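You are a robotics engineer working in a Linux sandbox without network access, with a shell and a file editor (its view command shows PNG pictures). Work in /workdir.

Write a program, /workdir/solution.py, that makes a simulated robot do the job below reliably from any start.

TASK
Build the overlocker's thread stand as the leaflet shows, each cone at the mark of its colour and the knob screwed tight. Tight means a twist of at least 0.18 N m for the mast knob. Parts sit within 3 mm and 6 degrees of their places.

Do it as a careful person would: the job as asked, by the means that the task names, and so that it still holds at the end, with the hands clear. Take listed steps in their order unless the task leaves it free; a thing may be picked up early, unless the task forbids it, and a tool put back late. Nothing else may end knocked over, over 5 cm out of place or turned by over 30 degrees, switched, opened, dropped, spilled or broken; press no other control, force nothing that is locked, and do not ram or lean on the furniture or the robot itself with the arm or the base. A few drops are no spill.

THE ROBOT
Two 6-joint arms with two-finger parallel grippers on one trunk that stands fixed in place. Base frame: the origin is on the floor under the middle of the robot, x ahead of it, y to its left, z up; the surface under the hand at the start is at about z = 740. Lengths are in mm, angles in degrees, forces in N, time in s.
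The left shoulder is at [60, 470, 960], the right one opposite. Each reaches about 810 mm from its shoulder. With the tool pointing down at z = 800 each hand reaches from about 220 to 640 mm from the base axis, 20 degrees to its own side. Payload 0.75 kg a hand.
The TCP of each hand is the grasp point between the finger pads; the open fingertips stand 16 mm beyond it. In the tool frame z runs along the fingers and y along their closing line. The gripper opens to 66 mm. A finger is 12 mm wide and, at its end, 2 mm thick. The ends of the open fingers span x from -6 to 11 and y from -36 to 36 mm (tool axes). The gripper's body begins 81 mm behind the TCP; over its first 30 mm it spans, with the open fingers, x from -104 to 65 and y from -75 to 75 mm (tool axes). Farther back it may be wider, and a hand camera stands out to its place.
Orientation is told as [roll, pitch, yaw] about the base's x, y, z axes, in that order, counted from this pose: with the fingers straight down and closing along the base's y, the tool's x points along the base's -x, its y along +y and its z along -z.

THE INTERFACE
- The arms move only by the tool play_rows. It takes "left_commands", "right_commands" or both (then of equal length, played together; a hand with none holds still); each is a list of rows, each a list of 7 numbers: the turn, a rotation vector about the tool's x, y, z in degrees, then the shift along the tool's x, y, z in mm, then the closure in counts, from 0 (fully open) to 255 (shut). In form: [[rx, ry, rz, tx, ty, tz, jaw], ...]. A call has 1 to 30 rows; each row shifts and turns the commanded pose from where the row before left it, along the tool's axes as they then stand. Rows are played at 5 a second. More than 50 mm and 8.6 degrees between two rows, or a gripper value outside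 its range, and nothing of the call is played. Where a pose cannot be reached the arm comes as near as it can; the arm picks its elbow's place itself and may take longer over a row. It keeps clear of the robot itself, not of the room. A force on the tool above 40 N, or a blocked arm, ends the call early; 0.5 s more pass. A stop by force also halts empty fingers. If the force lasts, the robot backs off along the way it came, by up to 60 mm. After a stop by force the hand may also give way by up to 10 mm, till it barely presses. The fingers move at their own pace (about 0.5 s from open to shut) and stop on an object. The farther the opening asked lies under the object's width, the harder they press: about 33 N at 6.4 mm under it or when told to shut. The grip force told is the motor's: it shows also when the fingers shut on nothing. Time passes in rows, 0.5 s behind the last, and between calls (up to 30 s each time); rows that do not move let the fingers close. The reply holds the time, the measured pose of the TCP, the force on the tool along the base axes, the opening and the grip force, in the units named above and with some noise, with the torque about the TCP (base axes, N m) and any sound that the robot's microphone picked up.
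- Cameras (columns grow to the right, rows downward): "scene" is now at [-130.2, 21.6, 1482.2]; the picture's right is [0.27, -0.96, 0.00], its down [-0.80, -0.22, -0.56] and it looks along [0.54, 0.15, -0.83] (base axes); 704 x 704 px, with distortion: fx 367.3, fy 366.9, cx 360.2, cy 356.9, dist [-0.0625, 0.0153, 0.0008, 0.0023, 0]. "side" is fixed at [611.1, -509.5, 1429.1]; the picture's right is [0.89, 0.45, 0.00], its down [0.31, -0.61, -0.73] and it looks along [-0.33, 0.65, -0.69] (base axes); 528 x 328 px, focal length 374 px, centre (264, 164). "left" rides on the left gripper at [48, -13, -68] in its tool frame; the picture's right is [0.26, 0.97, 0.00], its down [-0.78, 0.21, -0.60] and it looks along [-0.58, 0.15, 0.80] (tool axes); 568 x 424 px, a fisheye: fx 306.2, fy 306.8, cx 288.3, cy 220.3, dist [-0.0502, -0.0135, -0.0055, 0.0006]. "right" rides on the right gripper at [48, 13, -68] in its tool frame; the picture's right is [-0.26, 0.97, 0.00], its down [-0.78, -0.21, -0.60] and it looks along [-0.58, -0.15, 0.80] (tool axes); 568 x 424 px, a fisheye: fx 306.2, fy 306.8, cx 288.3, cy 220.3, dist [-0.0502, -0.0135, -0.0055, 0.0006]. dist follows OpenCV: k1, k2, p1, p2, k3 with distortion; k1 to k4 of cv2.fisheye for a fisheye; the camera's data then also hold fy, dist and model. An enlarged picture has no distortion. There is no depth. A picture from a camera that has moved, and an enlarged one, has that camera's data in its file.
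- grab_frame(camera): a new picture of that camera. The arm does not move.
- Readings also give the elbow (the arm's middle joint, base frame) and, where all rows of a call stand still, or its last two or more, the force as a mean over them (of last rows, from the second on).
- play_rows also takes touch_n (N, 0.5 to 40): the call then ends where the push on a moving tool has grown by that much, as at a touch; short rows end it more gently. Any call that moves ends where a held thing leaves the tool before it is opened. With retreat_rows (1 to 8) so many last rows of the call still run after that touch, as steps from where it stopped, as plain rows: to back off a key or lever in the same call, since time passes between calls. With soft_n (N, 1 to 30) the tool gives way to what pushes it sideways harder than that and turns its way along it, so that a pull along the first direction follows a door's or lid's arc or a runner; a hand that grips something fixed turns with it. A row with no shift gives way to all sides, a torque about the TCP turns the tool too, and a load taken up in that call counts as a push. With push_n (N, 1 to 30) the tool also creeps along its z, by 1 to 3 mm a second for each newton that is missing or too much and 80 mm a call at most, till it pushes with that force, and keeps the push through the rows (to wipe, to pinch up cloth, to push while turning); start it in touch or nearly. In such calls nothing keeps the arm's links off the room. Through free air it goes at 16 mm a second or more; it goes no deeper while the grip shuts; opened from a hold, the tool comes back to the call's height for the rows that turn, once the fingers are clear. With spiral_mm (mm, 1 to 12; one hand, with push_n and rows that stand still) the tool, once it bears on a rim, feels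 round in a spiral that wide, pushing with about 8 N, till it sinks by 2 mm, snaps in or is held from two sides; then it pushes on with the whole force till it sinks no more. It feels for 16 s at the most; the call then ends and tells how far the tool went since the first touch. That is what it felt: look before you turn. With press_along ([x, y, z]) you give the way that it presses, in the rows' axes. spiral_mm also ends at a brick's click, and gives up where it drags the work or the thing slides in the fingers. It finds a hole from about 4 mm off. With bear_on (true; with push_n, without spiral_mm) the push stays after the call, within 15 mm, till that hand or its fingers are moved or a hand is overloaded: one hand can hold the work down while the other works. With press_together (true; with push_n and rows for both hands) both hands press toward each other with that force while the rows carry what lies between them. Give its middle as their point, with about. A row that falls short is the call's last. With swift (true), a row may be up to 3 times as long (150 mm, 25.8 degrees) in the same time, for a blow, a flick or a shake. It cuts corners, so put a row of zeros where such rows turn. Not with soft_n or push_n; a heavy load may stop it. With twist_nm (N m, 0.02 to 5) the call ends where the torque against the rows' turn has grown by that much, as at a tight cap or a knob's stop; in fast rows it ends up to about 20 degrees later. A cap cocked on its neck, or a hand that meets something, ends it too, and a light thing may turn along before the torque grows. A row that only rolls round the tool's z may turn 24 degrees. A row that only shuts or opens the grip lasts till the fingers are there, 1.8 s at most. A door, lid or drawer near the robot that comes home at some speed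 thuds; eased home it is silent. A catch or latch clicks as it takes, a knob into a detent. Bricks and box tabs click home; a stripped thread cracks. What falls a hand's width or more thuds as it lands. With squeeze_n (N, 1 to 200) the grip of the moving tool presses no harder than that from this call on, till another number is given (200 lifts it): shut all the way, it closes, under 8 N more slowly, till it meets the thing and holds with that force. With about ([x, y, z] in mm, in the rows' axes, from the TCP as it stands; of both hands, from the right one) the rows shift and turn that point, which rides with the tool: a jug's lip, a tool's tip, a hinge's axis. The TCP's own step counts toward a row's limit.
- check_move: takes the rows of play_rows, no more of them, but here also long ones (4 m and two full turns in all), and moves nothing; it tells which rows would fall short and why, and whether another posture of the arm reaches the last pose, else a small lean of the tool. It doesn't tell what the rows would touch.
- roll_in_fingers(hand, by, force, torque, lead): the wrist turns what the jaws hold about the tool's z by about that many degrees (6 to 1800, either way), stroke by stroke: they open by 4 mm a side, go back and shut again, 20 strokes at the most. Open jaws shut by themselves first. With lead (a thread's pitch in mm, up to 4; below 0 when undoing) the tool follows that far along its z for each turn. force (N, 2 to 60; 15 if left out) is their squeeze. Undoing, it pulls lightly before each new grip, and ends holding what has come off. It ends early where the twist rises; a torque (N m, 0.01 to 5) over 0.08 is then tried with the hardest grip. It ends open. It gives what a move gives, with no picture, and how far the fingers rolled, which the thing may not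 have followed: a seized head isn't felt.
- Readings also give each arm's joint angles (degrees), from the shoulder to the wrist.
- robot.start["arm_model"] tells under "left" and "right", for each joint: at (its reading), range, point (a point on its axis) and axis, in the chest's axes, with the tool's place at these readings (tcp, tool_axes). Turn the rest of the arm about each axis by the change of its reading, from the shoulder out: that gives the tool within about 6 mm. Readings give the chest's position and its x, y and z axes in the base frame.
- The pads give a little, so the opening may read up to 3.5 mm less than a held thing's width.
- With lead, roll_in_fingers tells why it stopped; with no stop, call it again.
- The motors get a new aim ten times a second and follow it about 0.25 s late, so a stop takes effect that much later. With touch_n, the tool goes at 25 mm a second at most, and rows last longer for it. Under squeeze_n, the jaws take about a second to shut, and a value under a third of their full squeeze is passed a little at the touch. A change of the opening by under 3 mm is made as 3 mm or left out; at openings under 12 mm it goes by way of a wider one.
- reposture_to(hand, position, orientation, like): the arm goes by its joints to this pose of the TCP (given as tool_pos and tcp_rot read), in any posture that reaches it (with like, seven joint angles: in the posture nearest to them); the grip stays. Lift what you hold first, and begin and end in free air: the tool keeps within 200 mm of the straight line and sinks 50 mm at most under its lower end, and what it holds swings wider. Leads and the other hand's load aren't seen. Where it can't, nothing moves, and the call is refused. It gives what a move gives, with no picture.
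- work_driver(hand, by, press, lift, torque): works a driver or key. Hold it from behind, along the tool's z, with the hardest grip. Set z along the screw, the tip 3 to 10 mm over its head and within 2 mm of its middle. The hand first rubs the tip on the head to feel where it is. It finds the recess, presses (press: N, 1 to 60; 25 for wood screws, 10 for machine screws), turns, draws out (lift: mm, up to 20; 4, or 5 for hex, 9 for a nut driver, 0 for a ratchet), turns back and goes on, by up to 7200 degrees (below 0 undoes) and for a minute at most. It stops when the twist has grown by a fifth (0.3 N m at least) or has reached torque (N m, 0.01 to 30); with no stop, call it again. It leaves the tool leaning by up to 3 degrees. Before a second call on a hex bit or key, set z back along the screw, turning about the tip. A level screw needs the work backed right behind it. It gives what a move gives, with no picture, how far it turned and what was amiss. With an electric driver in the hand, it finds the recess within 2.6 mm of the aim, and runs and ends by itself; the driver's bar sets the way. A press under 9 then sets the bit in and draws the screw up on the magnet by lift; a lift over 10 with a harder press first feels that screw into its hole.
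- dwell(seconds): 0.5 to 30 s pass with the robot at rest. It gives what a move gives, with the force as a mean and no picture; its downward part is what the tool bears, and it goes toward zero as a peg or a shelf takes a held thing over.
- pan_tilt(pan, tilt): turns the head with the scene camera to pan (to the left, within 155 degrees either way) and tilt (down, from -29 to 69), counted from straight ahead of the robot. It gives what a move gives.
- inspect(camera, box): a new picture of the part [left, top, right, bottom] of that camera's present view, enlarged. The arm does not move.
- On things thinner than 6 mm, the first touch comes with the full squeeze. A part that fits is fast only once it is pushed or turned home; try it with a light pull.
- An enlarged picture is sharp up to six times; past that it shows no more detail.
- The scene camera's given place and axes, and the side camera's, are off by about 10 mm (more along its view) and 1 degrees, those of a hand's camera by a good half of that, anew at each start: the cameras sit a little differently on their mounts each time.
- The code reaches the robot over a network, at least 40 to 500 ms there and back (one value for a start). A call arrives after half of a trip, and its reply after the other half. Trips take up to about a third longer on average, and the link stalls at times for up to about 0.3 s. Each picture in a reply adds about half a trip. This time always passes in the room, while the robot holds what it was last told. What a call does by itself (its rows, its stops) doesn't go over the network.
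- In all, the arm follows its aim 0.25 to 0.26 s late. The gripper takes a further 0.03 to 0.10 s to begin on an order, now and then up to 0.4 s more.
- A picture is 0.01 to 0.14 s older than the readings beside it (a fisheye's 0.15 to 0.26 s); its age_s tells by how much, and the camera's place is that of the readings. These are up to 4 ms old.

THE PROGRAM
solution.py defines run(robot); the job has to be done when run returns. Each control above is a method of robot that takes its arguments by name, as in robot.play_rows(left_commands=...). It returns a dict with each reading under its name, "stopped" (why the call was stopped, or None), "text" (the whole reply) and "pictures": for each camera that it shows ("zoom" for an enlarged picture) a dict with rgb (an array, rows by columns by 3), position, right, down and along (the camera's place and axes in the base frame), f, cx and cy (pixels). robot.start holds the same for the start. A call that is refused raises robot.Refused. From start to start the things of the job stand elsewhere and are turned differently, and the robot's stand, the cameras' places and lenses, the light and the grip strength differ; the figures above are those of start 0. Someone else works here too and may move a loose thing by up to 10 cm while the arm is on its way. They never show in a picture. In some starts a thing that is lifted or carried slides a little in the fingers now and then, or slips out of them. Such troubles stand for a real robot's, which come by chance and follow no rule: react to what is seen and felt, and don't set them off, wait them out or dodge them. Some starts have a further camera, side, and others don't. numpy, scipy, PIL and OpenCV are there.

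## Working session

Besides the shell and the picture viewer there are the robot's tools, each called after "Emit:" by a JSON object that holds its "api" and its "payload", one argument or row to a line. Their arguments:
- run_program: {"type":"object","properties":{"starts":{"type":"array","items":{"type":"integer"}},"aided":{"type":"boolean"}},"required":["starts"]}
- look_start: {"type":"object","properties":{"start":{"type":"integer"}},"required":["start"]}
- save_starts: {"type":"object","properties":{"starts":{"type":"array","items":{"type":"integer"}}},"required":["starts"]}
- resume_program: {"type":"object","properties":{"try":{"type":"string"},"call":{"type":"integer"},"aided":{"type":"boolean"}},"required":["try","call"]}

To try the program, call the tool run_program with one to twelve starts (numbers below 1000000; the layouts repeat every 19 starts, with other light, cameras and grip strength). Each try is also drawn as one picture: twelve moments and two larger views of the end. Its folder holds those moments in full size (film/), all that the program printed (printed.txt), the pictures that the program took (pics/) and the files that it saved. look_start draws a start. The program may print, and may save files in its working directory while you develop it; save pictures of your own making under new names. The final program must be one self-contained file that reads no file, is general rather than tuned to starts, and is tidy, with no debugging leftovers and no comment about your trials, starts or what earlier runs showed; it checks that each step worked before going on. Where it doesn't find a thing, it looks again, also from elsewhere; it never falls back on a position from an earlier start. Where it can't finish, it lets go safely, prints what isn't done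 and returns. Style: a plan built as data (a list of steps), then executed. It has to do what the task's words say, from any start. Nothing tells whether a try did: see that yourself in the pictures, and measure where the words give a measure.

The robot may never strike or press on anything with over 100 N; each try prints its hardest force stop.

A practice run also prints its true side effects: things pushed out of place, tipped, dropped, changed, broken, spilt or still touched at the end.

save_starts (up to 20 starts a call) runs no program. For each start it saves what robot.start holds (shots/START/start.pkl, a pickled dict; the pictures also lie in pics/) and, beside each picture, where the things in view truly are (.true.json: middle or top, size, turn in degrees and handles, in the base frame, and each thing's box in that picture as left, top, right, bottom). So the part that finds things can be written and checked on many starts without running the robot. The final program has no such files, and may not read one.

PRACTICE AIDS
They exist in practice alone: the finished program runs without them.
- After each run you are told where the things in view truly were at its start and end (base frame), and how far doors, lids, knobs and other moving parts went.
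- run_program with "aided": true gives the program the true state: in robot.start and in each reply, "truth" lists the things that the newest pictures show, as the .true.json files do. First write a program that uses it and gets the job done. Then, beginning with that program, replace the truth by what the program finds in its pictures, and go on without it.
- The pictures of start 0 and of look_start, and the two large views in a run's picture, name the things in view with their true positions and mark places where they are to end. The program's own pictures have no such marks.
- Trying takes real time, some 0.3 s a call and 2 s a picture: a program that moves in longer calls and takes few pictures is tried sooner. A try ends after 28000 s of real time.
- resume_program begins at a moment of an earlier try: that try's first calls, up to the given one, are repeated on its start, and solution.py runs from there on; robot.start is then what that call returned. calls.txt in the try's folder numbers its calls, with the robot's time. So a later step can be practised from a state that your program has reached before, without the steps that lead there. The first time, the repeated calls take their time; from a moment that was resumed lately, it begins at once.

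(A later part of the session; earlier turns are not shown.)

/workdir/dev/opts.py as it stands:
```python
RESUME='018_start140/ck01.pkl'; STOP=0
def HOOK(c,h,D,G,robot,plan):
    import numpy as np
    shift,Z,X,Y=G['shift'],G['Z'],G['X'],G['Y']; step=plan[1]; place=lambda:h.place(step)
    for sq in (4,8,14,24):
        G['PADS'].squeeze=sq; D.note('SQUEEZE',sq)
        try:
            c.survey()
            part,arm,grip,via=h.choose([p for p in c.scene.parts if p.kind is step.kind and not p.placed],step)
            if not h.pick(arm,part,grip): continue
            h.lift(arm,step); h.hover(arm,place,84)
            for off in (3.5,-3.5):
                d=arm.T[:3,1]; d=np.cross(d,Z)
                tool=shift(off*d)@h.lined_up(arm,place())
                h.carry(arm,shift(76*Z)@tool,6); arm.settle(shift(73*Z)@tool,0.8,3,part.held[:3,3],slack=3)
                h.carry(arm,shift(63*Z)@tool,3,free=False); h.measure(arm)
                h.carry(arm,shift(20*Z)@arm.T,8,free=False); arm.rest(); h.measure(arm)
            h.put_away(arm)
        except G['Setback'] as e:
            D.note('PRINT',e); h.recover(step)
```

```bash
cd /workdir; cat src/j_job.py; cat dev/devrun.py
```

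```text
# ---------------------------------------------------------------- the job

STROKE, PLAY = 160.0, 7.0
SNUG, TIGHT = 0.2, 0.3
CLEAR_OF_KNOB = 48.0
STOCK = [*CONES.values(), KNOBS, *[PADS] * 4, BARS, *[INSERTS] * 4, MASTS]


@dataclass
class Step:
    """A part goes down by depth to its place, y along the stand and z over its base.

    It has found its way in once it is test deep, and is to end within slack of its place.
    """

    kind: Kind
    y: float
    z: float
    depth: float
    test: float = 8.0
    slack: float = 3.0


BAR_STEP = Step(BARS, 0, 190, 23, 17, 8)


def plan_for(colours):
    """The leaflet's steps, for the colours of the marks at the spindles."""
    return ([Step(PADS, y, 0, SPINDLE_TOP) for y in SPINDLES]
            + [Step(INSERTS, y, PAD.height, SPINDLE_TOP - PAD.height) for y in SPINDLES]
            + [Step(CONES[colour], y, PAD.height, SPINDLE_TOP - PAD.height) for y, colour in zip(SPINDLES, colours)]
            + [Step(MASTS, 0, 0, SOCKET_TOP), BAR_STEP, Step(KNOBS, 0, 202, 11, 5.5)])


class Fitter(Handler):
    """Carries out the steps of the plan."""

    def __init__(self, cell):
        super().__init__(cell)
        self.bar = next(part for part in self.scene.parts if part.kind is BARS)
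        self.lean = np.zeros(3)

    def place(self, step):
        return self.scene.stand @ shift((0, step.y, step.z))

    def off_place(self, part, step):
        """Where a part is, seen from the step's place."""
        return (inv(self.place(step)) @ (part.holder.T @ part.held if part.holder else part.T))[:3, 3]

    def on_stud(self, part, step):
        x, y, z = self.off_place(part, step)
        return part.kind is KNOBS and np.hypot(x, y) < 9 and abs(z) < step.depth + 5

    def advance(self, step):
        """Takes the step's part one leg on; True once it is in its place."""
        self.cell.survey()
        loose = [part for part in self.scene.parts if part.kind is step.kind and not part.placed]
        if self.on_stud(loose[0], step):
            return self.tighten(loose[0], step)
        part, arm, grip, via = self.choose(loose, step)
        if not self.pick(arm, part, grip):
            return False
        self.lift(arm, step)
        part.failed = ()
        if via is not None:
            self.set_down(arm, via)
            return False
        self.mate(arm, lambda: self.place(step) @ shift(self.lean), step.depth, step.test)
        if step.kind is KNOBS:
            arm.roll(STROKE, 15, twist_nm=SNUG)
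            self.release(arm)
            return False
        self.seat(arm, self.lined_up(arm, self.place(step)))
        self.release(arm)
        return self.confirm(part, step, arm)

    def choose(self, loose, step):
        """One of the loose parts, and the arm, the grip and the stopover for its next leg."""
        for part in sorted(loose, key=lambda part: (size(self.off_place(part, step)[:2]) > 35,
                                                    size(part.middle - self.arms[0].shoulder))):
            leg = self.plan(part, self.place(step), step.depth + 14)
            if leg:
                return part, *leg
        for part in loose:
            part.sure = 1
        raise Setback("no way to carry it")

    def lift(self, arm, step):
        """Lifts the load off the table, or out of its place."""
        foot = self.off_place(arm.load, step)
        rise = step.depth + 14 - foot[2] if size(foot[:2]) < 20 else min(35, OVERHEAD - arm.T[2, 3])
        if rise > 0:
            self.carry(arm, shift(rise * Z) @ arm.T, 12, free=False)

    def measure(self, arm):
        """Also measures, for the knob, how far the mast's top leans in the play of its socket."""
        view = super().measure(arm)
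        if arm.load.kind is KNOBS:
            seen = self.sight(arm, self.bar, self.place(BAR_STEP), view)
            self.lean = gap(self.place(BAR_STEP), seen.T)[3:] * (1, 1, 0) * seen.good(0.7)
        return view

    def tighten(self, knob, step):
        """Turns the knob down its thread, stroke by stroke, until it is down and stands up to a firm twist."""
        arm = min(self.arms, key=lambda arm: size(knob.middle - arm.shoulder))
        over = arm.ik(shift(28 * Z) @ self.place(step) @ KNOBS.grips[0], strict=False)
        self.cell.move(arm, np.r_[over[:5], arm.joints[5]], CLEAR_OF_KNOB)
        arm.rest()
        resisted, restarts = False, 0
        for _ in range(18):
            self.locate_knob(arm, knob, step)
            if resisted and self.off_place(knob, step)[2] > 4 and restarts < 2:
                restarts += 1
                self.regrip(arm, knob, step, STROKE, 15)
                arm.roll(-STROKE, 15)
            else:
                self.regrip(arm, knob, step, -STROKE, 200 if resisted else 15)
                if resisted and "torque" in (arm.roll(70 - STROKE, 2, twist_nm=TIGHT) or ""):
                    return self.square_up(arm, step)
            resisted = arm.roll(STROKE, 15, twist_nm=SNUG)
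            arm.rest(CLEAR_OF_KNOB, 3)
            self.let_go(arm)
        raise Setback("it does not come tight")

    def locate_knob(self, arm, knob, step):
        seen = self.sight(arm, knob, self.place(step) @ shift(np.clip(self.off_place(knob, step)[2], 0, 6) * Z))
        if not seen.good(0.55, 12):
            knob.sure = 0
            raise Setback("it is not on its stud")
        knob.T = self.place(step) @ shift(np.clip(gap(self.place(step), seen.T)[3:], (-6, -6, 0), (6, 6, 7)))

    def regrip(self, arm, knob, step, turn, squeeze):
        """Turns the open fingers to the start of a stroke, and shuts them on the knob again."""
        arm.roll(turn, 23.5)
        upright = swing(arm.T[:3, 2], -Z) @ arm.T[:3, :3]
        arm.settle(pose(upright, at(knob.T, KNOBS.grips[0][:3, 3])), 1.5, 3, slack=2)
        self.take(arm, knob, squeeze)
        self.right_mast(arm, step, 1.8)

    def right_mast(self, arm, step, tolerance):
        """Sets the mast upright by the knob."""
        goal = self.place(step) @ shift(min(self.off_place(arm.load, step)[2], 6) * Z)
        arm.settle(self.lined_up(arm, goal), tolerance, 2, arm.load.held[:3, 3], slack=4, learn=False)

    def square_up(self, arm, step):
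        """Turns the mast and the bar back from the end of their play, lets go, and checks how they stand."""
        knob = arm.load
        arm.roll(arm.q[5] * arm.sense - PLAY, 2)
        self.right_mast(arm, step, 0.9)
        self.release(arm)
        arm.rest()
        bar = self.sight(arm, self.bar, self.place(BAR_STEP))
        askew = bar.good() and abs(gap(self.place(BAR_STEP), bar.T)[2]) > 5
        return not askew and self.confirm(knob, step, arm)

    def sight(self, arm, part, T, view=None):
        """Fits a part that should sit on the stand at T, or on a leaning mast near it, to a picture."""
        if view is None:
            view = self.cell.picture(arm)
            self.cell.sight_stand(arm, view)
        self.cell.mask(arm, view, part)
        starts = [T @ pose(rot(turn * Z)) for turn in (range(-10, 7, 2) if part.kind is BARS else (0,))]
        if part.kind in (BARS, KNOBS):
            shifts = grid(span(7, 1), span(7, 1), (0,))
            T = max((best_shift(view, part.shape.outline, start, shifts, 2.5) for start in starts), key=merit).T
        seen = fit([view], part.shape.outline, T, (2, 2, 3, 2, 2, 3), 10, noise=0.7)
        return seen if looks_like(view, self.cell.whites[arm], part.kind, seen.T) else Fit(T)

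    def confirm(self, part, step, arm=None):
        """Looks, if need be from several sides, whether the part sits in its place."""
        tried = []
        for _ in range(3):
            arm = arm or self.cell.look_at(at(self.place(step), part.shape.middle), 240, tried)
            if arm:
                arm.rest()
                seen = self.sight(arm, part, self.place(step))
                off = gap(self.place(step), seen.T)
                part.sure = 2 * seen.good(0.6)
                part.placed = part.sure > 0 and size(off[3:5]) < step.slack and abs(off[5]) < 3 and size(off[:2]) < 5
                if part.sure:
                    part.T = self.place(step) if part.placed else seen.T
                if part.placed:
                    break
            arm = None
        return part.placed

    def recover(self, step):
        """Frees the hands after a setback; True if the step's part has come to sit in its place."""
        for arm in self.arms:
            arm.forget_friction()
            arm.rest()
            if not self.holds(arm):
                self.back_off(arm)
            elif self.on_stud(arm.load, step):
                self.release(arm)
            else:
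                self.lift(arm, step)
                self.put_away(arm)
        lost = [part for part in self.scene.known() if part.kind is step.kind and not part.sure]
        return step.kind is not KNOBS and any(size(self.off_place(part, step)[:2]) < 20 and self.confirm(part, step)
                                              for part in lost)

    def perform(self, step):
        """Works at a step until its part is seen in its place."""
        action = self.advance
        for _ in range(20):
            try:
                if action(step):
                    return
                action = self.advance
            except Setback as setback:
                print(f"{step.kind.name}: {setback}")
                action = self.recover
        raise Setback(f"the {step.kind.name} could not be fitted")

    def clear_hands(self):
        """Lets go of whatever is still held, on the nearest ground, and takes both hands away."""
        for arm in self.arms:
            with suppress(Setback):
                if self.holds(arm):
                    self.put_away(arm)
            with suppress(Setback):
                if self.holds(arm):
                    self.lower_until_touch(arm)
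                    self.release(arm)
            with suppress(Setback):
                self.back_off(arm)
                self.cell.park(arm)


def run(robot):
    cell = Cell(robot)
    try:
        cell.prepare(STOCK)
    except Setback as setback:
        print(f"Nothing is built: {setback}.")
        return
    fitter, plan = Fitter(cell), plan_for(cell.scene.colours)
    try:
        while plan:
            fitter.perform(plan[0])
            plan.pop(0)
        print("The thread stand is built and its knob is tight.")
    except Setback as setback:
        print(f"Stopped: {setback}. Not fitted: {', '.join(step.kind.name for step in plan)}.")
    fitter.clear_hands()
import sys; sys.path.insert(0,"/workdir/dev")
def run(robot):
    import harness
    harness.run(robot,globals())
```

```bash
cd /workdir; cat src/f_scene.py src/c_shapes.py; cat dev/harness.py
```

```text
# ---------------------------------------------------------------- the scene

FAR = 40.0


class Scene:
    """Where the stand and the parts are, and how much room that leaves."""

    def __init__(self, stand, colours):
        self.stand, self.colours, self.parts = stand, colours, []

    def move_to(self, stand):
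        """Takes a better estimate of the stand's pose; the parts go along."""
        for part in self.known():
            part.T = stand @ inv(self.stand) @ part.T
        self.stand = stand

    def fixtures(self):
        return [(shape, self.stand) for shape in (POSTS, RESTS, WALL)] + [(LEAFLET, self.stand @ LEAFLET_POSE), *ROBOT]

    def known(self, but=None):
        return [part for part in self.parts if part.T is not None and not part.holder and part is not but]

    def things(self, but=None):
        return self.fixtures() + [(part.shape, part.T) for part in self.known(but)]

    def ground(self):
        return [(GROUND, self.stand)]


def room(balls, things):
    """How far each set of balls (x, y, z, radius) keeps off the things, up to FAR."""
    centres, radii = balls[..., :3], balls[..., 3]
    least = np.full(radii.shape, FAR)
    low, high = centres.reshape(-1, 3).min(0), centres.reshape(-1, 3).max(0)
    for shape, T in things:
        middle = at(T, shape.middle)
        if size(middle - np.clip(middle, low, high)) < size(shape.half) + radii.max() + FAR:
            local = at(inv(T), centres)
            near = (np.abs(local - shape.middle) - shape.half).max(-1) < radii + FAR
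            least[near] = np.minimum(least[near], shape.distance(local[near]) - radii[near])
    return least.min(-1)


def tool_turn(yaw, tilt=0):
    """The tool pointing down, turned by yaw and leant about its closing line, away from its camera."""
    return rot(yaw * Z) @ rot((180 - tilt) * Y)


def strain(arm, q):
    """How awkward a posture is."""
    return (max(0, 55 - q[2]) / 12) ** 2 + (max(0, 40 - q[4]) / 12) ** 2 + (q[3] / 80) ** 2 + (q[5] / 150) ** 2


def raised(arm, q, lift):
    """The posture with the tool as it is but higher, and drawn in as far as the reach needs."""
    _, wrist, T = arm.skeleton(q)
    reach = wrist + lift * Z - arm.shoulder
    reach[:2] *= min(1, np.sqrt(max(570 ** 2 - reach[2] ** 2, 1)) / size(reach[:2]))
    higher = arm.ik(shift(arm.shoulder + reach - wrist) @ T)
    return higher if higher is not None and np.abs(higher - q).max() < 90 else q - [0, lift / 8, 0, 0, 0, 0]


def route(scene, arm, goal, margin=20.0):
    """The lowest way to a posture, as a list of postures, that keeps clear of everything."""
    gripper, things = gripper_balls(max(arm.width, arm.opening)), scene.things() + scene.ground()
    if arm.load:
        gripper = np.vstack([gripper, as_balls(at(arm.load.held, arm.load.shape.skin))])

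    def clear(postures):
        return room(np.array([arm.balls(q, gripper) for q in postures]), things).min()

    start = arm.joints
    need = min(margin, clear([start, goal]) - 2)
    ways = []
    for first, second in sorted(product((0, 35, 70, 120, 180, 250), repeat=2), key=sum):
        stops = [start] + [raised(arm, q, lift) for q, lift in ((start, first), (goal, second)) if lift] + [goal]
        ways.append((min(clear(arm.sweep(a, b, 14)) for a, b in zip(stops, stops[1:])), stops))
        if ways[-1][0] >= need:
            break
    free, stops = max(ways, key=lambda way: way[0])
    if free < min(need, 5):
        raise Setback(f"the {arm.side} arm has no clear way")
    return stops[1:]


def vantage(scene, arm, target, distance, tried=(), floor=0):
    """A posture from which the hand's camera sees a point, turned unlike those tried; or None."""
    sight = arm.mount[:3, :3] @ unit([0, -0.27, 1])
    gripper, things = gripper_balls(OPEN), scene.things() + scene.ground()
    options = []
    for yaw, tilt in grid(range(0, 360, 20), (-25, -10, 5, 20, 35)):
        R = tool_turn(yaw, tilt)
        T = pose(R, target - R @ (distance * sight + arm.mount[:3, 3]))
        q = arm.ik(T)
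        if q is not None and T[2, 3] > floor:
            alike = sum(6 * np.exp(-(size(gap(T, arm.fk(other))[:3]) / 55) ** 2) for other in tried)
            travel = np.abs(q - arm.joints).max() / 120
            options.append((strain(arm, q) + (angle(R @ sight, -Z) / 28) ** 2 + alike + travel, q))
    for _, q in sorted(options, key=lambda option: option[0]):
        if room(arm.balls(q, gripper), things) > 25:
            return q
    return None


# ---------------------------------------------------------------- shapes

def box_distance(beyond):
    return np.linalg.norm(np.maximum(beyond, 0), axis=-1) + np.minimum(beyond.max(-1), 0)


class Lathe:
    """A round part. Its profile runs from foot to top as (height, radius, contrast of the face above)."""

    def __init__(self, foot, profile, bores):
        self.levels = np.array([row[:2] for row in profile], float)
        self.paints = [foot] + [row[2] for row in profile]
        self.bores = bores
        self.height, self.radius = self.levels.max(0)
        rise, growth = np.diff(self.levels, axis=0).T
        self.slopes = np.vstack([[0, -1], unit(np.c_[rise, -growth]), [0, 1]])
        heights = np.linspace(0, self.height, int(self.height / 9) + 2)
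        self.hull = np.vstack([r * ring(24) + z * Z for z, r in self.levels])
        self.skin = np.vstack([self.radius_at(z) * ring(24) + z * Z for z in heights])
        self.middle, self.half = self.height / 2 * Z, np.array([self.radius, self.radius, self.height / 2])

    def radius_at(self, z):
        return np.interp(z, *self.levels.T)

    def distance(self, points):
        r, z = np.hypot(points[..., 0], points[..., 1]), points[..., 2]
        return box_distance(np.stack([r - self.radius_at(z), np.abs(z - self.height / 2) - self.height / 2], -1))

    def outline(self, eye):
        pieces = []
        for k, (z, r) in enumerate(self.levels):
            rows = arc(z * Z, r, int(r * 1.5) + 12)
            sight = unit(eye - rows[:, :3])
            radial = np.cross(rows[:, 3:6], Z)
            below, above = [((a * radial + b * Z) * sight).sum(1) for a, b in self.slopes[k:k + 2]]
            rows[:, 6:] = np.outer(above > 0, self.paints[k + 1]) - np.outer(below > 0, self.paints[k])
            crease = (above > 0) & (below > 0)
            keep = (np.maximum(above, below) > 0.03) & (~crease | rows[:, 6:].any(1))
            pieces.append(rows[keep])
        for lower, upper, paint in zip(self.levels, self.levels[1:], self.paints[1:]):
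            if upper[0] - lower[0] > 10:
                pieces.append(flanks(eye, np.zeros(3), lower, upper, int((upper[0] - lower[0]) / 4), paint))
        for z, facing, (radius, contrast) in zip((0, self.height), (-1, 1), self.bores):
            if radius and facing * unit(eye - z * Z)[2] > 0.2:
                pieces.append(arc(z * Z, radius, int(radius) + 12, facing * contrast))
        return np.vstack(pieces)


class Prism:
    """A thing made of boxes (centre, half sizes), with the outline of its details."""

    def __init__(self, boxes, paint=ANY, details=None):
        self.boxes, self.paint, self.details = np.array(boxes, float), paint, details
        corners = np.vstack([centre + half * grid(*[(-1, 1)] * 3) for centre, half in self.boxes])
        self.middle, self.half = (corners.max(0) + corners.min(0)) / 2, np.ptp(corners, axis=0) / 2
        self.height = corners[:, 2].max()

    @cached_property
    def skin(self):
        return np.vstack([centre + grid(*[np.linspace(-h, h, int(h / 4) + 2) for h in half])
                          for centre, half in self.boxes])

    @property
    def hull(self):
        return self.skin

    def distance(self, points):
        return np.min([box_distance(np.abs(points - centre) - half) for centre, half in self.boxes], axis=0)

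    def outline(self, eye):
        return np.vstack([box_outline(eye, *self.boxes[0], self.paint), self.details(eye)])


def box_outline(eye, centre, half, paint=ANY):
    """A box's silhouette, and its creases too where no contrast is expected."""
    pieces = [np.zeros((0, 9))]
    faces = [sign * axis for axis in np.eye(3) for sign in (1, -1)]
    facing = [unit(eye - centre - half * face) @ face for face in faces]
    for (a, seen), (b, other) in product(zip(faces, facing), repeat=2):
        if a @ b == 0 and seen > 0 and (other < 0 or 0.15 < other < seen and not paint.any()):
            middle, reach = centre + half * (a + b), half * np.cross(a, b)
            pieces.append(line(middle - reach, middle + reach, int(size(reach) / 5) + 4, paint, 1.5 / (size(reach) + 5)))
    return np.vstack(pieces)


# The stand's frame lies in the middle of its base's top, with the colour marks towards -x.
STAND_HEIGHT = 763.0
SPINDLES = (123.0, 48.0, -48.0, -123.0)
SPINDLE_TOP, SOCKET_TOP, BOARD_TOP, TABLE_TOP = 70.0, 30.0, -14.0, -23.0
MARKS = grid((-37,), SPINDLES, (0.8,))
BOARD_CENTRE, BOARD_HALF = np.array([-65.0, 0.0, BOARD_TOP]), np.array([160.0, 390.0])
HUES = {"yellow": 48, "green": 122, "red": 0, "blue": 222}
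TINTS = {"yellow": np.array([0.5, 0.3, -0.8]), "green": np.array([-0.45, 0.8, -0.35]),
         "red": np.array([0.8, -0.4, -0.4]), "blue": np.array([-0.6, -0.2, 0.8])}

GROUND = Prism([(BOARD_CENTRE - 20 * Z, (*BOARD_HALF, 20)), ((0, 0, TABLE_TOP - 200), (900, 1500, 200)),
                ((0, 0, -7), (47, 162, 7))])
POSTS = Prism([((0, 0, SOCKET_TOP / 2), (11.5, 11.5, SOCKET_TOP / 2))]
              + [((0, y, SPINDLE_TOP / 2), (3, 3, SPINDLE_TOP / 2)) for y in SPINDLES])
RESTS = Prism([((x, y, BOARD_TOP + 5), (16, 6, 5)) for x in (-105, -177) for y in (-70, 70)])
WALL = Prism([((0, 835, 400), (900, 200, 500))])
LEAFLET, LEAFLET_POSE = Prism([((40, 0, 160), (40, 235, 160))]), pose(rot(18 * Y), (115, 0, TABLE_TOP))

# The robot's own platform, and the foot and the turret of an arm that stands on it.
PLATFORM = Prism([((-20, 0, 822), (199, 640, 15))])
FOOT, TURRET = [Lathe(ANY, [(0, r, ANY), (height, r, ANY)], []) for r, height in ((118, 53), (60, 180))]
ROBOT = [(PLATFORM, np.eye(4))] + [(shape, shift((60, y, 837))) for shape in (FOOT, TURRET) for y in (470, -470)]


def stand_outline(eye, colours, bare=SPINDLES):
    """The marks, the socket, the bare spindles and the far edges of the base and the board."""
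    pieces = [rectangle(SOCKET_TOP * Z, (6.4, 6.4), (5, 5), DARK),
              rectangle(SOCKET_TOP * Z, (11.35, 11.35), (4, 4), BRIGHT)]
    pieces += [rectangle(mark, (4.85, 16), (0, 6), TINTS[colour] + DARK, 4.85, 3)
               for mark, colour in zip(MARKS, colours)]
    for y in bare:
        pieces += [flanks(eye, y * Y, (15, 2.95), (SPINDLE_TOP - 3, 2.95), 5),
                   arc(y * Y + (SPINDLE_TOP - 1) * Z, 2.7, 3, ANY, heading(eye - y * Y) + 120, 120)]
    for rim in (rectangle(-0.6 * Z, (46.8, 161.7), (8, 30), BRIGHT, 14.2, 3),
                rectangle(BOARD_CENTRE, BOARD_HALF, (12, 24), np.array([-0.7, -0.3, 0]))):
        inward = np.cross(Z, rim[:, 3:6])
        pieces.append(rim[(unit(eye - rim[:, :3]) * inward).sum(1) > -0.03])
    return np.vstack(pieces)


def cone_shape(tint):
    return Lathe(ANY, [(0, 26.3, ANY), (10, 26.3, tint), (15.5, 28.5, tint), (90, 20, tint), (96, 13.7, ANY),
                       (105, 12.1, BRIGHT)], [(24, ANY), (9.7, DARK)])


def mast_details(eye):
    tenon = box_outline(eye, 195 * Z, np.array([4, 4, 5.0]))
    return np.vstack([*[tenon[np.abs(tenon[:, 5]) > 0.5]] * 2, flanks(eye, np.zeros(3), (202, 2.6), (212, 2.6), 8)])


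def bar_details(eye):
    if eye[2] < 12:
        return np.zeros((0, 9))
    eyelets = [arc(y * Y + 12.3 * Z, r, 10, contrast) for y in SPINDLES for r, contrast in ((5.3, BRIGHT), (2.5, DARK))]
    return np.vstack(eyelets)


PAD = Lathe(ANY, [(0, 26, ANY), (1, 27, ANY), (8, 27, ANY), (9, 26, ANY)], [(3.4, DARK)] * 2)
INSERT = Lathe(ANY, [(0, 21.5, ANY), (38.5, 17.5, ANY), (40, 16.55, BRIGHT)], [(3.55, DARK)] * 2)
KNOB = Lathe(TINTS["red"], [(z, r, TINTS["red"]) for z, r in ((0, 9), (6, 14.6), (18, 14.6), (20, 12.7))],
             [(3, DARK), (0, ANY)])
MAST = Prism([((0, 0, 96), (6, 6, 94)), ((0, 0, 201.5), (4, 4, 11.5))], ANY, mast_details)
BAR = Prism([((0, 0, 6), (10, 135, 6))], DARK, bar_details)

# The gripper, in the tool's frame. A finger's sections are (z, least x, most x, inner y, outer y).
OPEN = 66.0
FINGER = np.array([(16, -1.5, 8.5, 0, 2), (0, -7.5, 12.5, 1.3, 8), (-20, -15.5, 17.5, 3.3, 17.5),
                   (-40, -23.5, 26, 5.5, 25.5), (-50, -26, 29, 6, 28), (-73, -19, 21, 7, 28)])
BODY = np.vstack([np.c_[grid((-7, 9), span(65, 13), (-86,)), np.full(22, 15)],
                  [(53, -13, -81, 13), (53, 13, -81, 13), (34, 0, -85, 10), (-30, 0, -97, 14),
                   (-55, 0, -122, 22), (-86, 0, -116, 32), (-5, 0, -120, 32), (0, 0, -160, 42)]])


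def finger_points(width, side):
    heights = np.linspace(16, -73, 16)
    sections = np.array([np.interp(-heights, -FINGER[:, 0], column) for column in FINGER[:, 1:].T]).T
    return np.vstack([grid(np.linspace(x0, x1, int((x1 - x0) / 9) + 2), side * (width / 2 + np.array(ys)), (z,))
                      for z, (x0, x1, *ys) in zip(heights, sections)])


def as_balls(points):
    return np.c_[points, np.zeros(len(points))]


def gripper_balls(width):
    """The gripper as balls (x, y, z, radius)."""
    return np.vstack([as_balls(finger_points(width, side)) for side in (1, -1)] + [BODY])


def finger_outline(width):
    pieces = []
    for side in (1, -1):
        edge = np.array([[14.1, 14.8, -14], [8.5, 0.3, 16], [-1.5, -0.1, 15], [-15.8, 4.0, -24]])
        edge = ((edge + width / 2 * Y) * [1, side, 1])[::side]
        pieces += [line(a, b, count, DARK, margin)
                   for a, b, count, margin in zip(edge, edge[1:], (10, 5, 10), (0.12, 0.25, 0.12))]
    return np.vstack(pieces)


"""Development run: the job with logging and checkpoints. /workdir/dev/opts.py sets RESUME, STOP, HOOK."""
import pickle, os, types, traceback, numpy as np, devlog
class Counter:
    def __init__(s,robot,n): s.robot,s.n,s.start,s.Refused=robot,n,robot.start,robot.Refused; s.truth=None; s.log=open('texts.txt','w'); s.tl=open('truth.txt','w'); s.last={}
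    def __getattr__(s,name):
        f=getattr(s.robot,name)
        def g(**k):
            s.n+=1; r=f(**k)
            if 'truth' in r and r['truth']:
                s.truth=r['truth']; now={(t['name'],tuple(t['centre']),t.get('tilt',0)) for t in s.truth}
                new=[t for t in now if t not in s.last]; s.last.update({t:1 for t in new})
                if new: s.tl.write(f"#{s.n} t={r.get('time')} "+' '.join(f"{n.split()[-2][:3]}.{n.split()[-1]}{[int(x) for x in c]}/{t}" for n,c,t in sorted(new))+'\n'); s.tl.flush()
            if 'text' in r and name!='grab_frame': s.log.write(f"#{s.n} {name} {[(a,b) for a,b in k.items() if 'commands' not in a]} {r['text'][:0]}{[l for l in r['text'].split(chr(10)) if not l.startswith(('left_','right_','chest','head'))]}\n"); s.log.flush()
            return r
        return g
def dump(c,robot,k):
    arms=[{n:v for n,v in a.__dict__.items() if n not in ('robot','load','reply')}|{'reply':{n:v for n,v in a.reply.items() if n!='pictures'}} for a in c.arms]
    cal=c.calibration; i=c.arms.index
    S=dict(n=robot.n,k=k,arms=arms,start={n:v for n,v in robot.start.items() if n!='truth'},whites=[c.whites.get(a) for a in c.arms],stand=c.scene.stand,colours=c.scene.colours,
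      cal=dict(guess=cal.guess,stand=cal.stand,x=cal.x,sightings=[(i(s[0]),*s[1:]) for s in cal.sightings]),
      parts=[{n:v for n,v in p.__dict__.items() if n not in('kind','holder')}|{'kind':p.kind.name} for p in c.scene.parts])
    pickle.dump(S,open(f'ck{k:02d}.pkl','wb'))
def load(path,robot,G):
    S=pickle.load(open(path,'rb')); robot.start=S['start']; robot.n=S['n']; c=G['Cell'](robot)
    for a,d,w in zip(c.arms,S['arms'],S['whites']): a.__dict__.update(d); c.whites[a]=w
    c.scene=G['Scene'](S['stand'],S['colours']); cal=c.calibration=G['Calibration'](c.arms,S['stand'])
    cal.__dict__.update(S['cal']); cal.sightings=[(c.arms[s[0]],*s[1:]) for s in cal.sightings]
    K={k.name:k for k in G['STOCK']}
    for d in S['parts']:
        p=G['Part'](K[d['kind']]); p.__dict__.update({n:v for n,v in d.items() if n!='kind'}); c.scene.parts.append(p)
    return c,S['k']
def run(robot,G):
    O=dict(RESUME=None,STOP=99,SKIP=(),HOOK=None); exec(open('/workdir/dev/opts.py').read(),O)
    robot=Counter(robot,0); k0=0
    if O['RESUME']: c,k0=load('/workdir/runs/'+O['RESUME'],robot,G)
    else: c=G['Cell'](robot)
    D=devlog.attach(c,G); G['print']=lambda *a:D.note('PRINT',*a)
    try:
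        if not O['RESUME']: c.prepare(G['STOCK'])
        h=G['Fitter'](c); plan=G['plan_for'](c.scene.colours)
        try:
            for k,step in enumerate(plan):
                if k<k0 or k in O['SKIP']: continue
                dump(c,robot,k); D.note('STEP',k,'call',robot.n)
                if k>=O['STOP']: break
                h.perform(step)
            else: dump(c,robot,15); D.note('STEP',15,'call',robot.n)
        except G['Setback'] as e: D.note('GAVE UP',e); print(e)
        if O['HOOK']: O['HOOK'](c,h,D,G,robot,plan)
        else: h.clear_hands()
    except G['Setback'] as e: D.note('GAVE UP',e); print(e)
    except Exception: D.note(traceback.format_exc()); print(traceback.format_exc()[-600:])
    finally: D.close()
```

```bash
cd /workdir; cat dev/dv.py dev/t15.py dev/fric.py dev/explore8.py; cat dev/w.py dev/rep.py
```

```text
from lib import *
import pickle,types,json,glob
from mont import mont
from PIL import Image
np.set_printoptions(linewidth=200,suppress=True,precision=2)
def loadpic(p):
    d=json.load(open(p+'.json')); d['rgb']=np.array(Image.open(p+'.png').convert('RGB')); return d
def draw(v,items,z=2,crop=None,gain=1.0):
    im=cv2.resize(np.clip(v.rgb*gain,0,255).astype(np.uint8),None,fx=z,fy=z,interpolation=cv2.INTER_CUBIC); U=[]
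    for shape,T in items:
        P=at(T,shape(at(inv(T),v.eye))[:,:3]); ok=v.shows(P)
        for u,o in zip(v.project(P),ok):
            u=((u+.5)*z-.5).round().astype(int)
            if np.abs(u).max()<3000: cv2.circle(im,tuple(map(int,u)),1,(255,0,255) if o else (0,255,255),-1); U.append(u)
    if crop and U:
        U=np.array(U); lo=np.clip(U.min(0)-crop,0,None); hi=U.max(0)+crop; im=im[lo[1]:hi[1],lo[0]:hi[0]]
    return im
def truth(st):
    T={}
    for f in glob.glob(f'/workdir/shots/{st%19}/pics/*.true.json'):
        for t in json.load(open(f))['things']: T[(t['name'],tuple(t['centre']))]=t
    return list(T.values())
def true_stand(st):
    b=[t for t in truth(st) if 'bar' in t['name']][0]['centre']; return np.array([b[0]+177,b[1],761.])

def kinds():
    return {k.name:k for k in [*CONES.values(),KNOBS,PADS,INSERTS,BARS,MASTS]}
def state(run,n):
    """cell, arm, view from a saved state"""
    d=f'/workdir/runs/{run}/ov/'; S=pickle.load(open(d+f'{n:03d}.pkl','rb'))
    c=Cell(types.SimpleNamespace(start=pickle.load(open(d+'start.pkl','rb'))))
    c.scene=Scene(S['stand'],S.get('colours',list(HUES))); a=c.arms[S['side']=='right']
    a.q,a.width,a.offsets,a.mount=S['q'],S['width'],S['offsets'],S['mount']; c.whites[a]=S['white']
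    for name,T,sure,placed,holder,held in S['parts']:
        p=Part(kinds()[name],T,sure,placed,a if holder else None,held); c.scene.parts.append(p)
        if holder: a.load=p
    v=View(S['raw'],a.correction); c.picture=lambda *x,**k:v
    return c,a,v

def ck(run,k):
    """cell and fitter from a checkpoint"""
    import harness, lib
    G=vars(lib); robot=types.SimpleNamespace()
    c,_=harness.load(f'/workdir/runs/{run}/ck{k:02d}.pkl',robot,G)
    return c,Fitter(c),plan_for(c.scene.colours)
from dv import *
def why(scene, arm, part, T, grip, rise, taking=False):
    gripper, things = gripper_balls(opening_for(part.kind, grip, taking)), scene.things(part)
    steps = [shift(-back * Z) for back in (0, 12, 24, 45, BACK)[:5 if taking else 3]]; out=[]
    for turn in part.kind.turns:
        tool = T @ pose(rot(turn * Z)) @ grip
        if tool[2, 2] < 0.05 and abs(tool[2, 1]) < 0.45:
            poses = [tool @ step for step in steps] + [shift(share * rise * Z) @ tool for share in (0.2, 0.5, 1)]
            qs = [arm.ik(poses[k]) for k in (0, len(steps) - 1, -1)]
            if all(q is not None for q in qs):
                balls = np.array([np.c_[at(each, gripper[:, :3]), gripper[:, 3]] for each in poses])
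                fr=[room(balls,[t]).min() for t in things]; i=int(np.argmin(fr)); th=things[i]
                out.append(f'{turn}: s{max(strain(arm,q) for q in qs):.1f} ptp{np.ptp(qs, axis=0).max():.0f} f{fr[i]:.1f}#{i} g{room(balls[0], scene.ground()):.1f}')
    return out
if __name__=='__main__':
  for run in ('016_start114','016_start116'):
    c,h,plan=ck(run,12); p=[p for p in c.scene.parts if p.kind is MASTS][0]; print(inv(c.scene.stand)@p.T,[ (i+5,q.kind.name) for i,q in enumerate(c.scene.known(p))])
    for g in MASTS.grips:
        print(round(angle(g[:3,2],-Z)),why(c.scene,c.arms[0],p,p.T,g,35,True),'|',why(c.scene,c.arms[0],p,h.place(plan[12]),g,44))
from dv import *
for run in ('020_start147','020_start141'):
    o=pickle.load(open(f'/workdir/runs/{run}/fric.pkl','rb')); print(run,len(o))
    Q=np.array([x[1] for x in o]); S=np.sign([x[2] for x in o]); A=np.array([[r[0] for r in x[3]] for x in o]); q=np.array([[r[1] for r in x[3]] for x in o]); E=A-q
    half=(E[:,1]-E[:,6])*S/2; mid=(E[:,1]+E[:,6])/2; L=np.array([x[0]=='left' for x in o])
    print('half pct',*[np.percentile(half,p,axis=0) for p in (5,50,95)]); print('mid pct',*[np.percentile(mid,p,axis=0) for p in (5,50,95)])
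    print('fast-slow',np.median((E[:,0]-E[:,6])*-S,axis=0),np.std((E[:,0]-E[:,6])*-S,axis=0))
    for k in (2,3,4,5): print('step .1' if k<5 else 'dwell',np.median((q[:,k]-q[:,k-1])*S,axis=0),np.std((q[:,k]-q[:,k-1])*S,axis=0))
    for k in (7,8,9): print('step .3',np.median((q[:,k]-q[:,k-1])*-S,axis=0),np.std((q[:,k]-q[:,k-1])*-S,axis=0))
    if run.endswith('7'):
        i=np.argsort(Q[:,2])[::3]; print(np.c_[Q[i].round(),half[i],mid[i]].round(1))

def run(robot):
    import pickle
    rng=np.random.default_rng(int(abs(robot.start['left_tool_pos'][0])*10))
    c=Cell(robot); out=[]
    for arm,n in zip(c.arms,(45,15)):
        s=SIDES[arm.side]; c.park(c.arms[arm is c.arms[0]]); k=0
        while k<n:
            p=np.array([rng.uniform(220,480),s*rng.uniform(-30,560),rng.uniform(950,1000)])
            T=pose(tool_turn(rng.uniform(0,360),rng.uniform(-60,60)),p); q0=arm.ik(T)
            if q0 is None or abs(q0[3])>110 or (rng.random()<0.6 and q0[2]>75): continue
            k+=1
            arm.play(arm.sweep(arm.aim,q0)); d=np.array([0.8,3,3,2.5,2,2])*rng.choice([-1,1],6); rec=[]
            def go(a,rows=2):
                r=arm.play(list(np.linspace(arm.aim,a,rows+1)[1:])+[a]); rec.append((arm.aim.copy(),arm.q.copy(),arm.force,r))
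            go(q0-d); go(q0+d)
            for i in range(3): go(arm.aim+0.1*np.sign(d),1)
            arm.order(robot.dwell,seconds=2); rec.append((arm.aim.copy(),arm.q.copy(),arm.force,None))
            go(q0-d,6)
            for i in range(3): go(arm.aim-0.3*np.sign(d),1)
            if arm.lost: arm.find_aim()
            else: out.append((arm.side,q0,d,rec))
    pickle.dump(out,open('fric.pkl','wb'))
"""notes and truth between two times: python3 w.py 018_start126 180 240 [truth name filter]"""
import sys,re
run,a,b=sys.argv[1],float(sys.argv[2]),float(sys.argv[3]); f=sys.argv[4] if len(sys.argv)>4 else ''; W=int(sys.argv[5]) if len(sys.argv)>5 else 170
out=[];t=0
for l in open(f'/workdir/runs/{run}/notes.txt'):
    if l[0].isdigit() and a<=int(l.split()[0])<=b and '!!' not in l:
        l=re.sub(r' +',' ',l.rstrip()).replace('[ ','[').replace('the commanded pose is now the measured one','').replace('centring ','').replace('foam ','')
        l=re.sub(r"scores \[(.*?)\]",lambda m:'sc '+' '.join(m[1].replace("'",'').split(', ')[-2:]),l)
        if not re.fullmatch(r'\d+ observe \d+ \w+',l): out.append((int(l.split()[0]),l[:W]))
for l in open(f'/workdir/runs/{run}/truth.txt'):
    t=t if 'None' in l.split()[1] else float(l.split()[1][2:])
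    m=[x for x in re.findall(r'\w+\.\w+\[.*?\]/\d+',l) if f in x]
    if a<=t<=b and m: out.append((round(t)-0.1,'      T '+' '.join(m).replace(', ',',')))
last=''
for t,l in sorted(out,key=lambda x:x[0]): print(l,end='' if 0 else '\n')
"""short report of runs: python3 rep.py 016"""
import sys,glob,re
from collections import Counter
for d in sorted(glob.glob(f'/workdir/runs/*_start*')):
    if d.split('/')[-1][:3] not in sys.argv[1:] and d.split('/')[-1] not in sys.argv[1:]: continue
    L=open(d+'/notes.txt').read().split('\n'); step=-1; seen={}
    ts=[int(l.split()[0]) for l in L if ' STEP ' in l]; print('==',d.split('/')[-1],*[b-a for a,b in zip(ts,ts[1:])],[l for l in L if ' cpu ' in l])
    for l in L:
        if ' STEP ' in l: step=l.split()[2]
        if re.search(r'PRINT|LOST|GAVE|Traceback|Error|TEXT|confirm False|picked False|STOP (?!.*torque grew)',l):
            t,m=l.split(' ',1) if l[0].isdigit() else ('',l)
            if 'LOST' in m: m=' '.join(re.findall(r'\w+:LOST',m))
            if 'STOP' in m: m='STOP '+m.split(': ',1)[-1][:28]
            if 'TEXT' in m: m='BODY' if "robot's body" in m else m[:70]
            if 'picked' in m: m=m.split(' w ')[0]
            if 'was stopped' in m and 'way' not in m: continue
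            seen.setdefault((step,m.replace('PRINT ','')[:80]),[]).append(t)
    print('   '+' | '.join(f"s{s} t{t[0]}{'x%d'%len(t) if len(t)>1 else ''} {m}" for (s,m),t in seen.items()))
```

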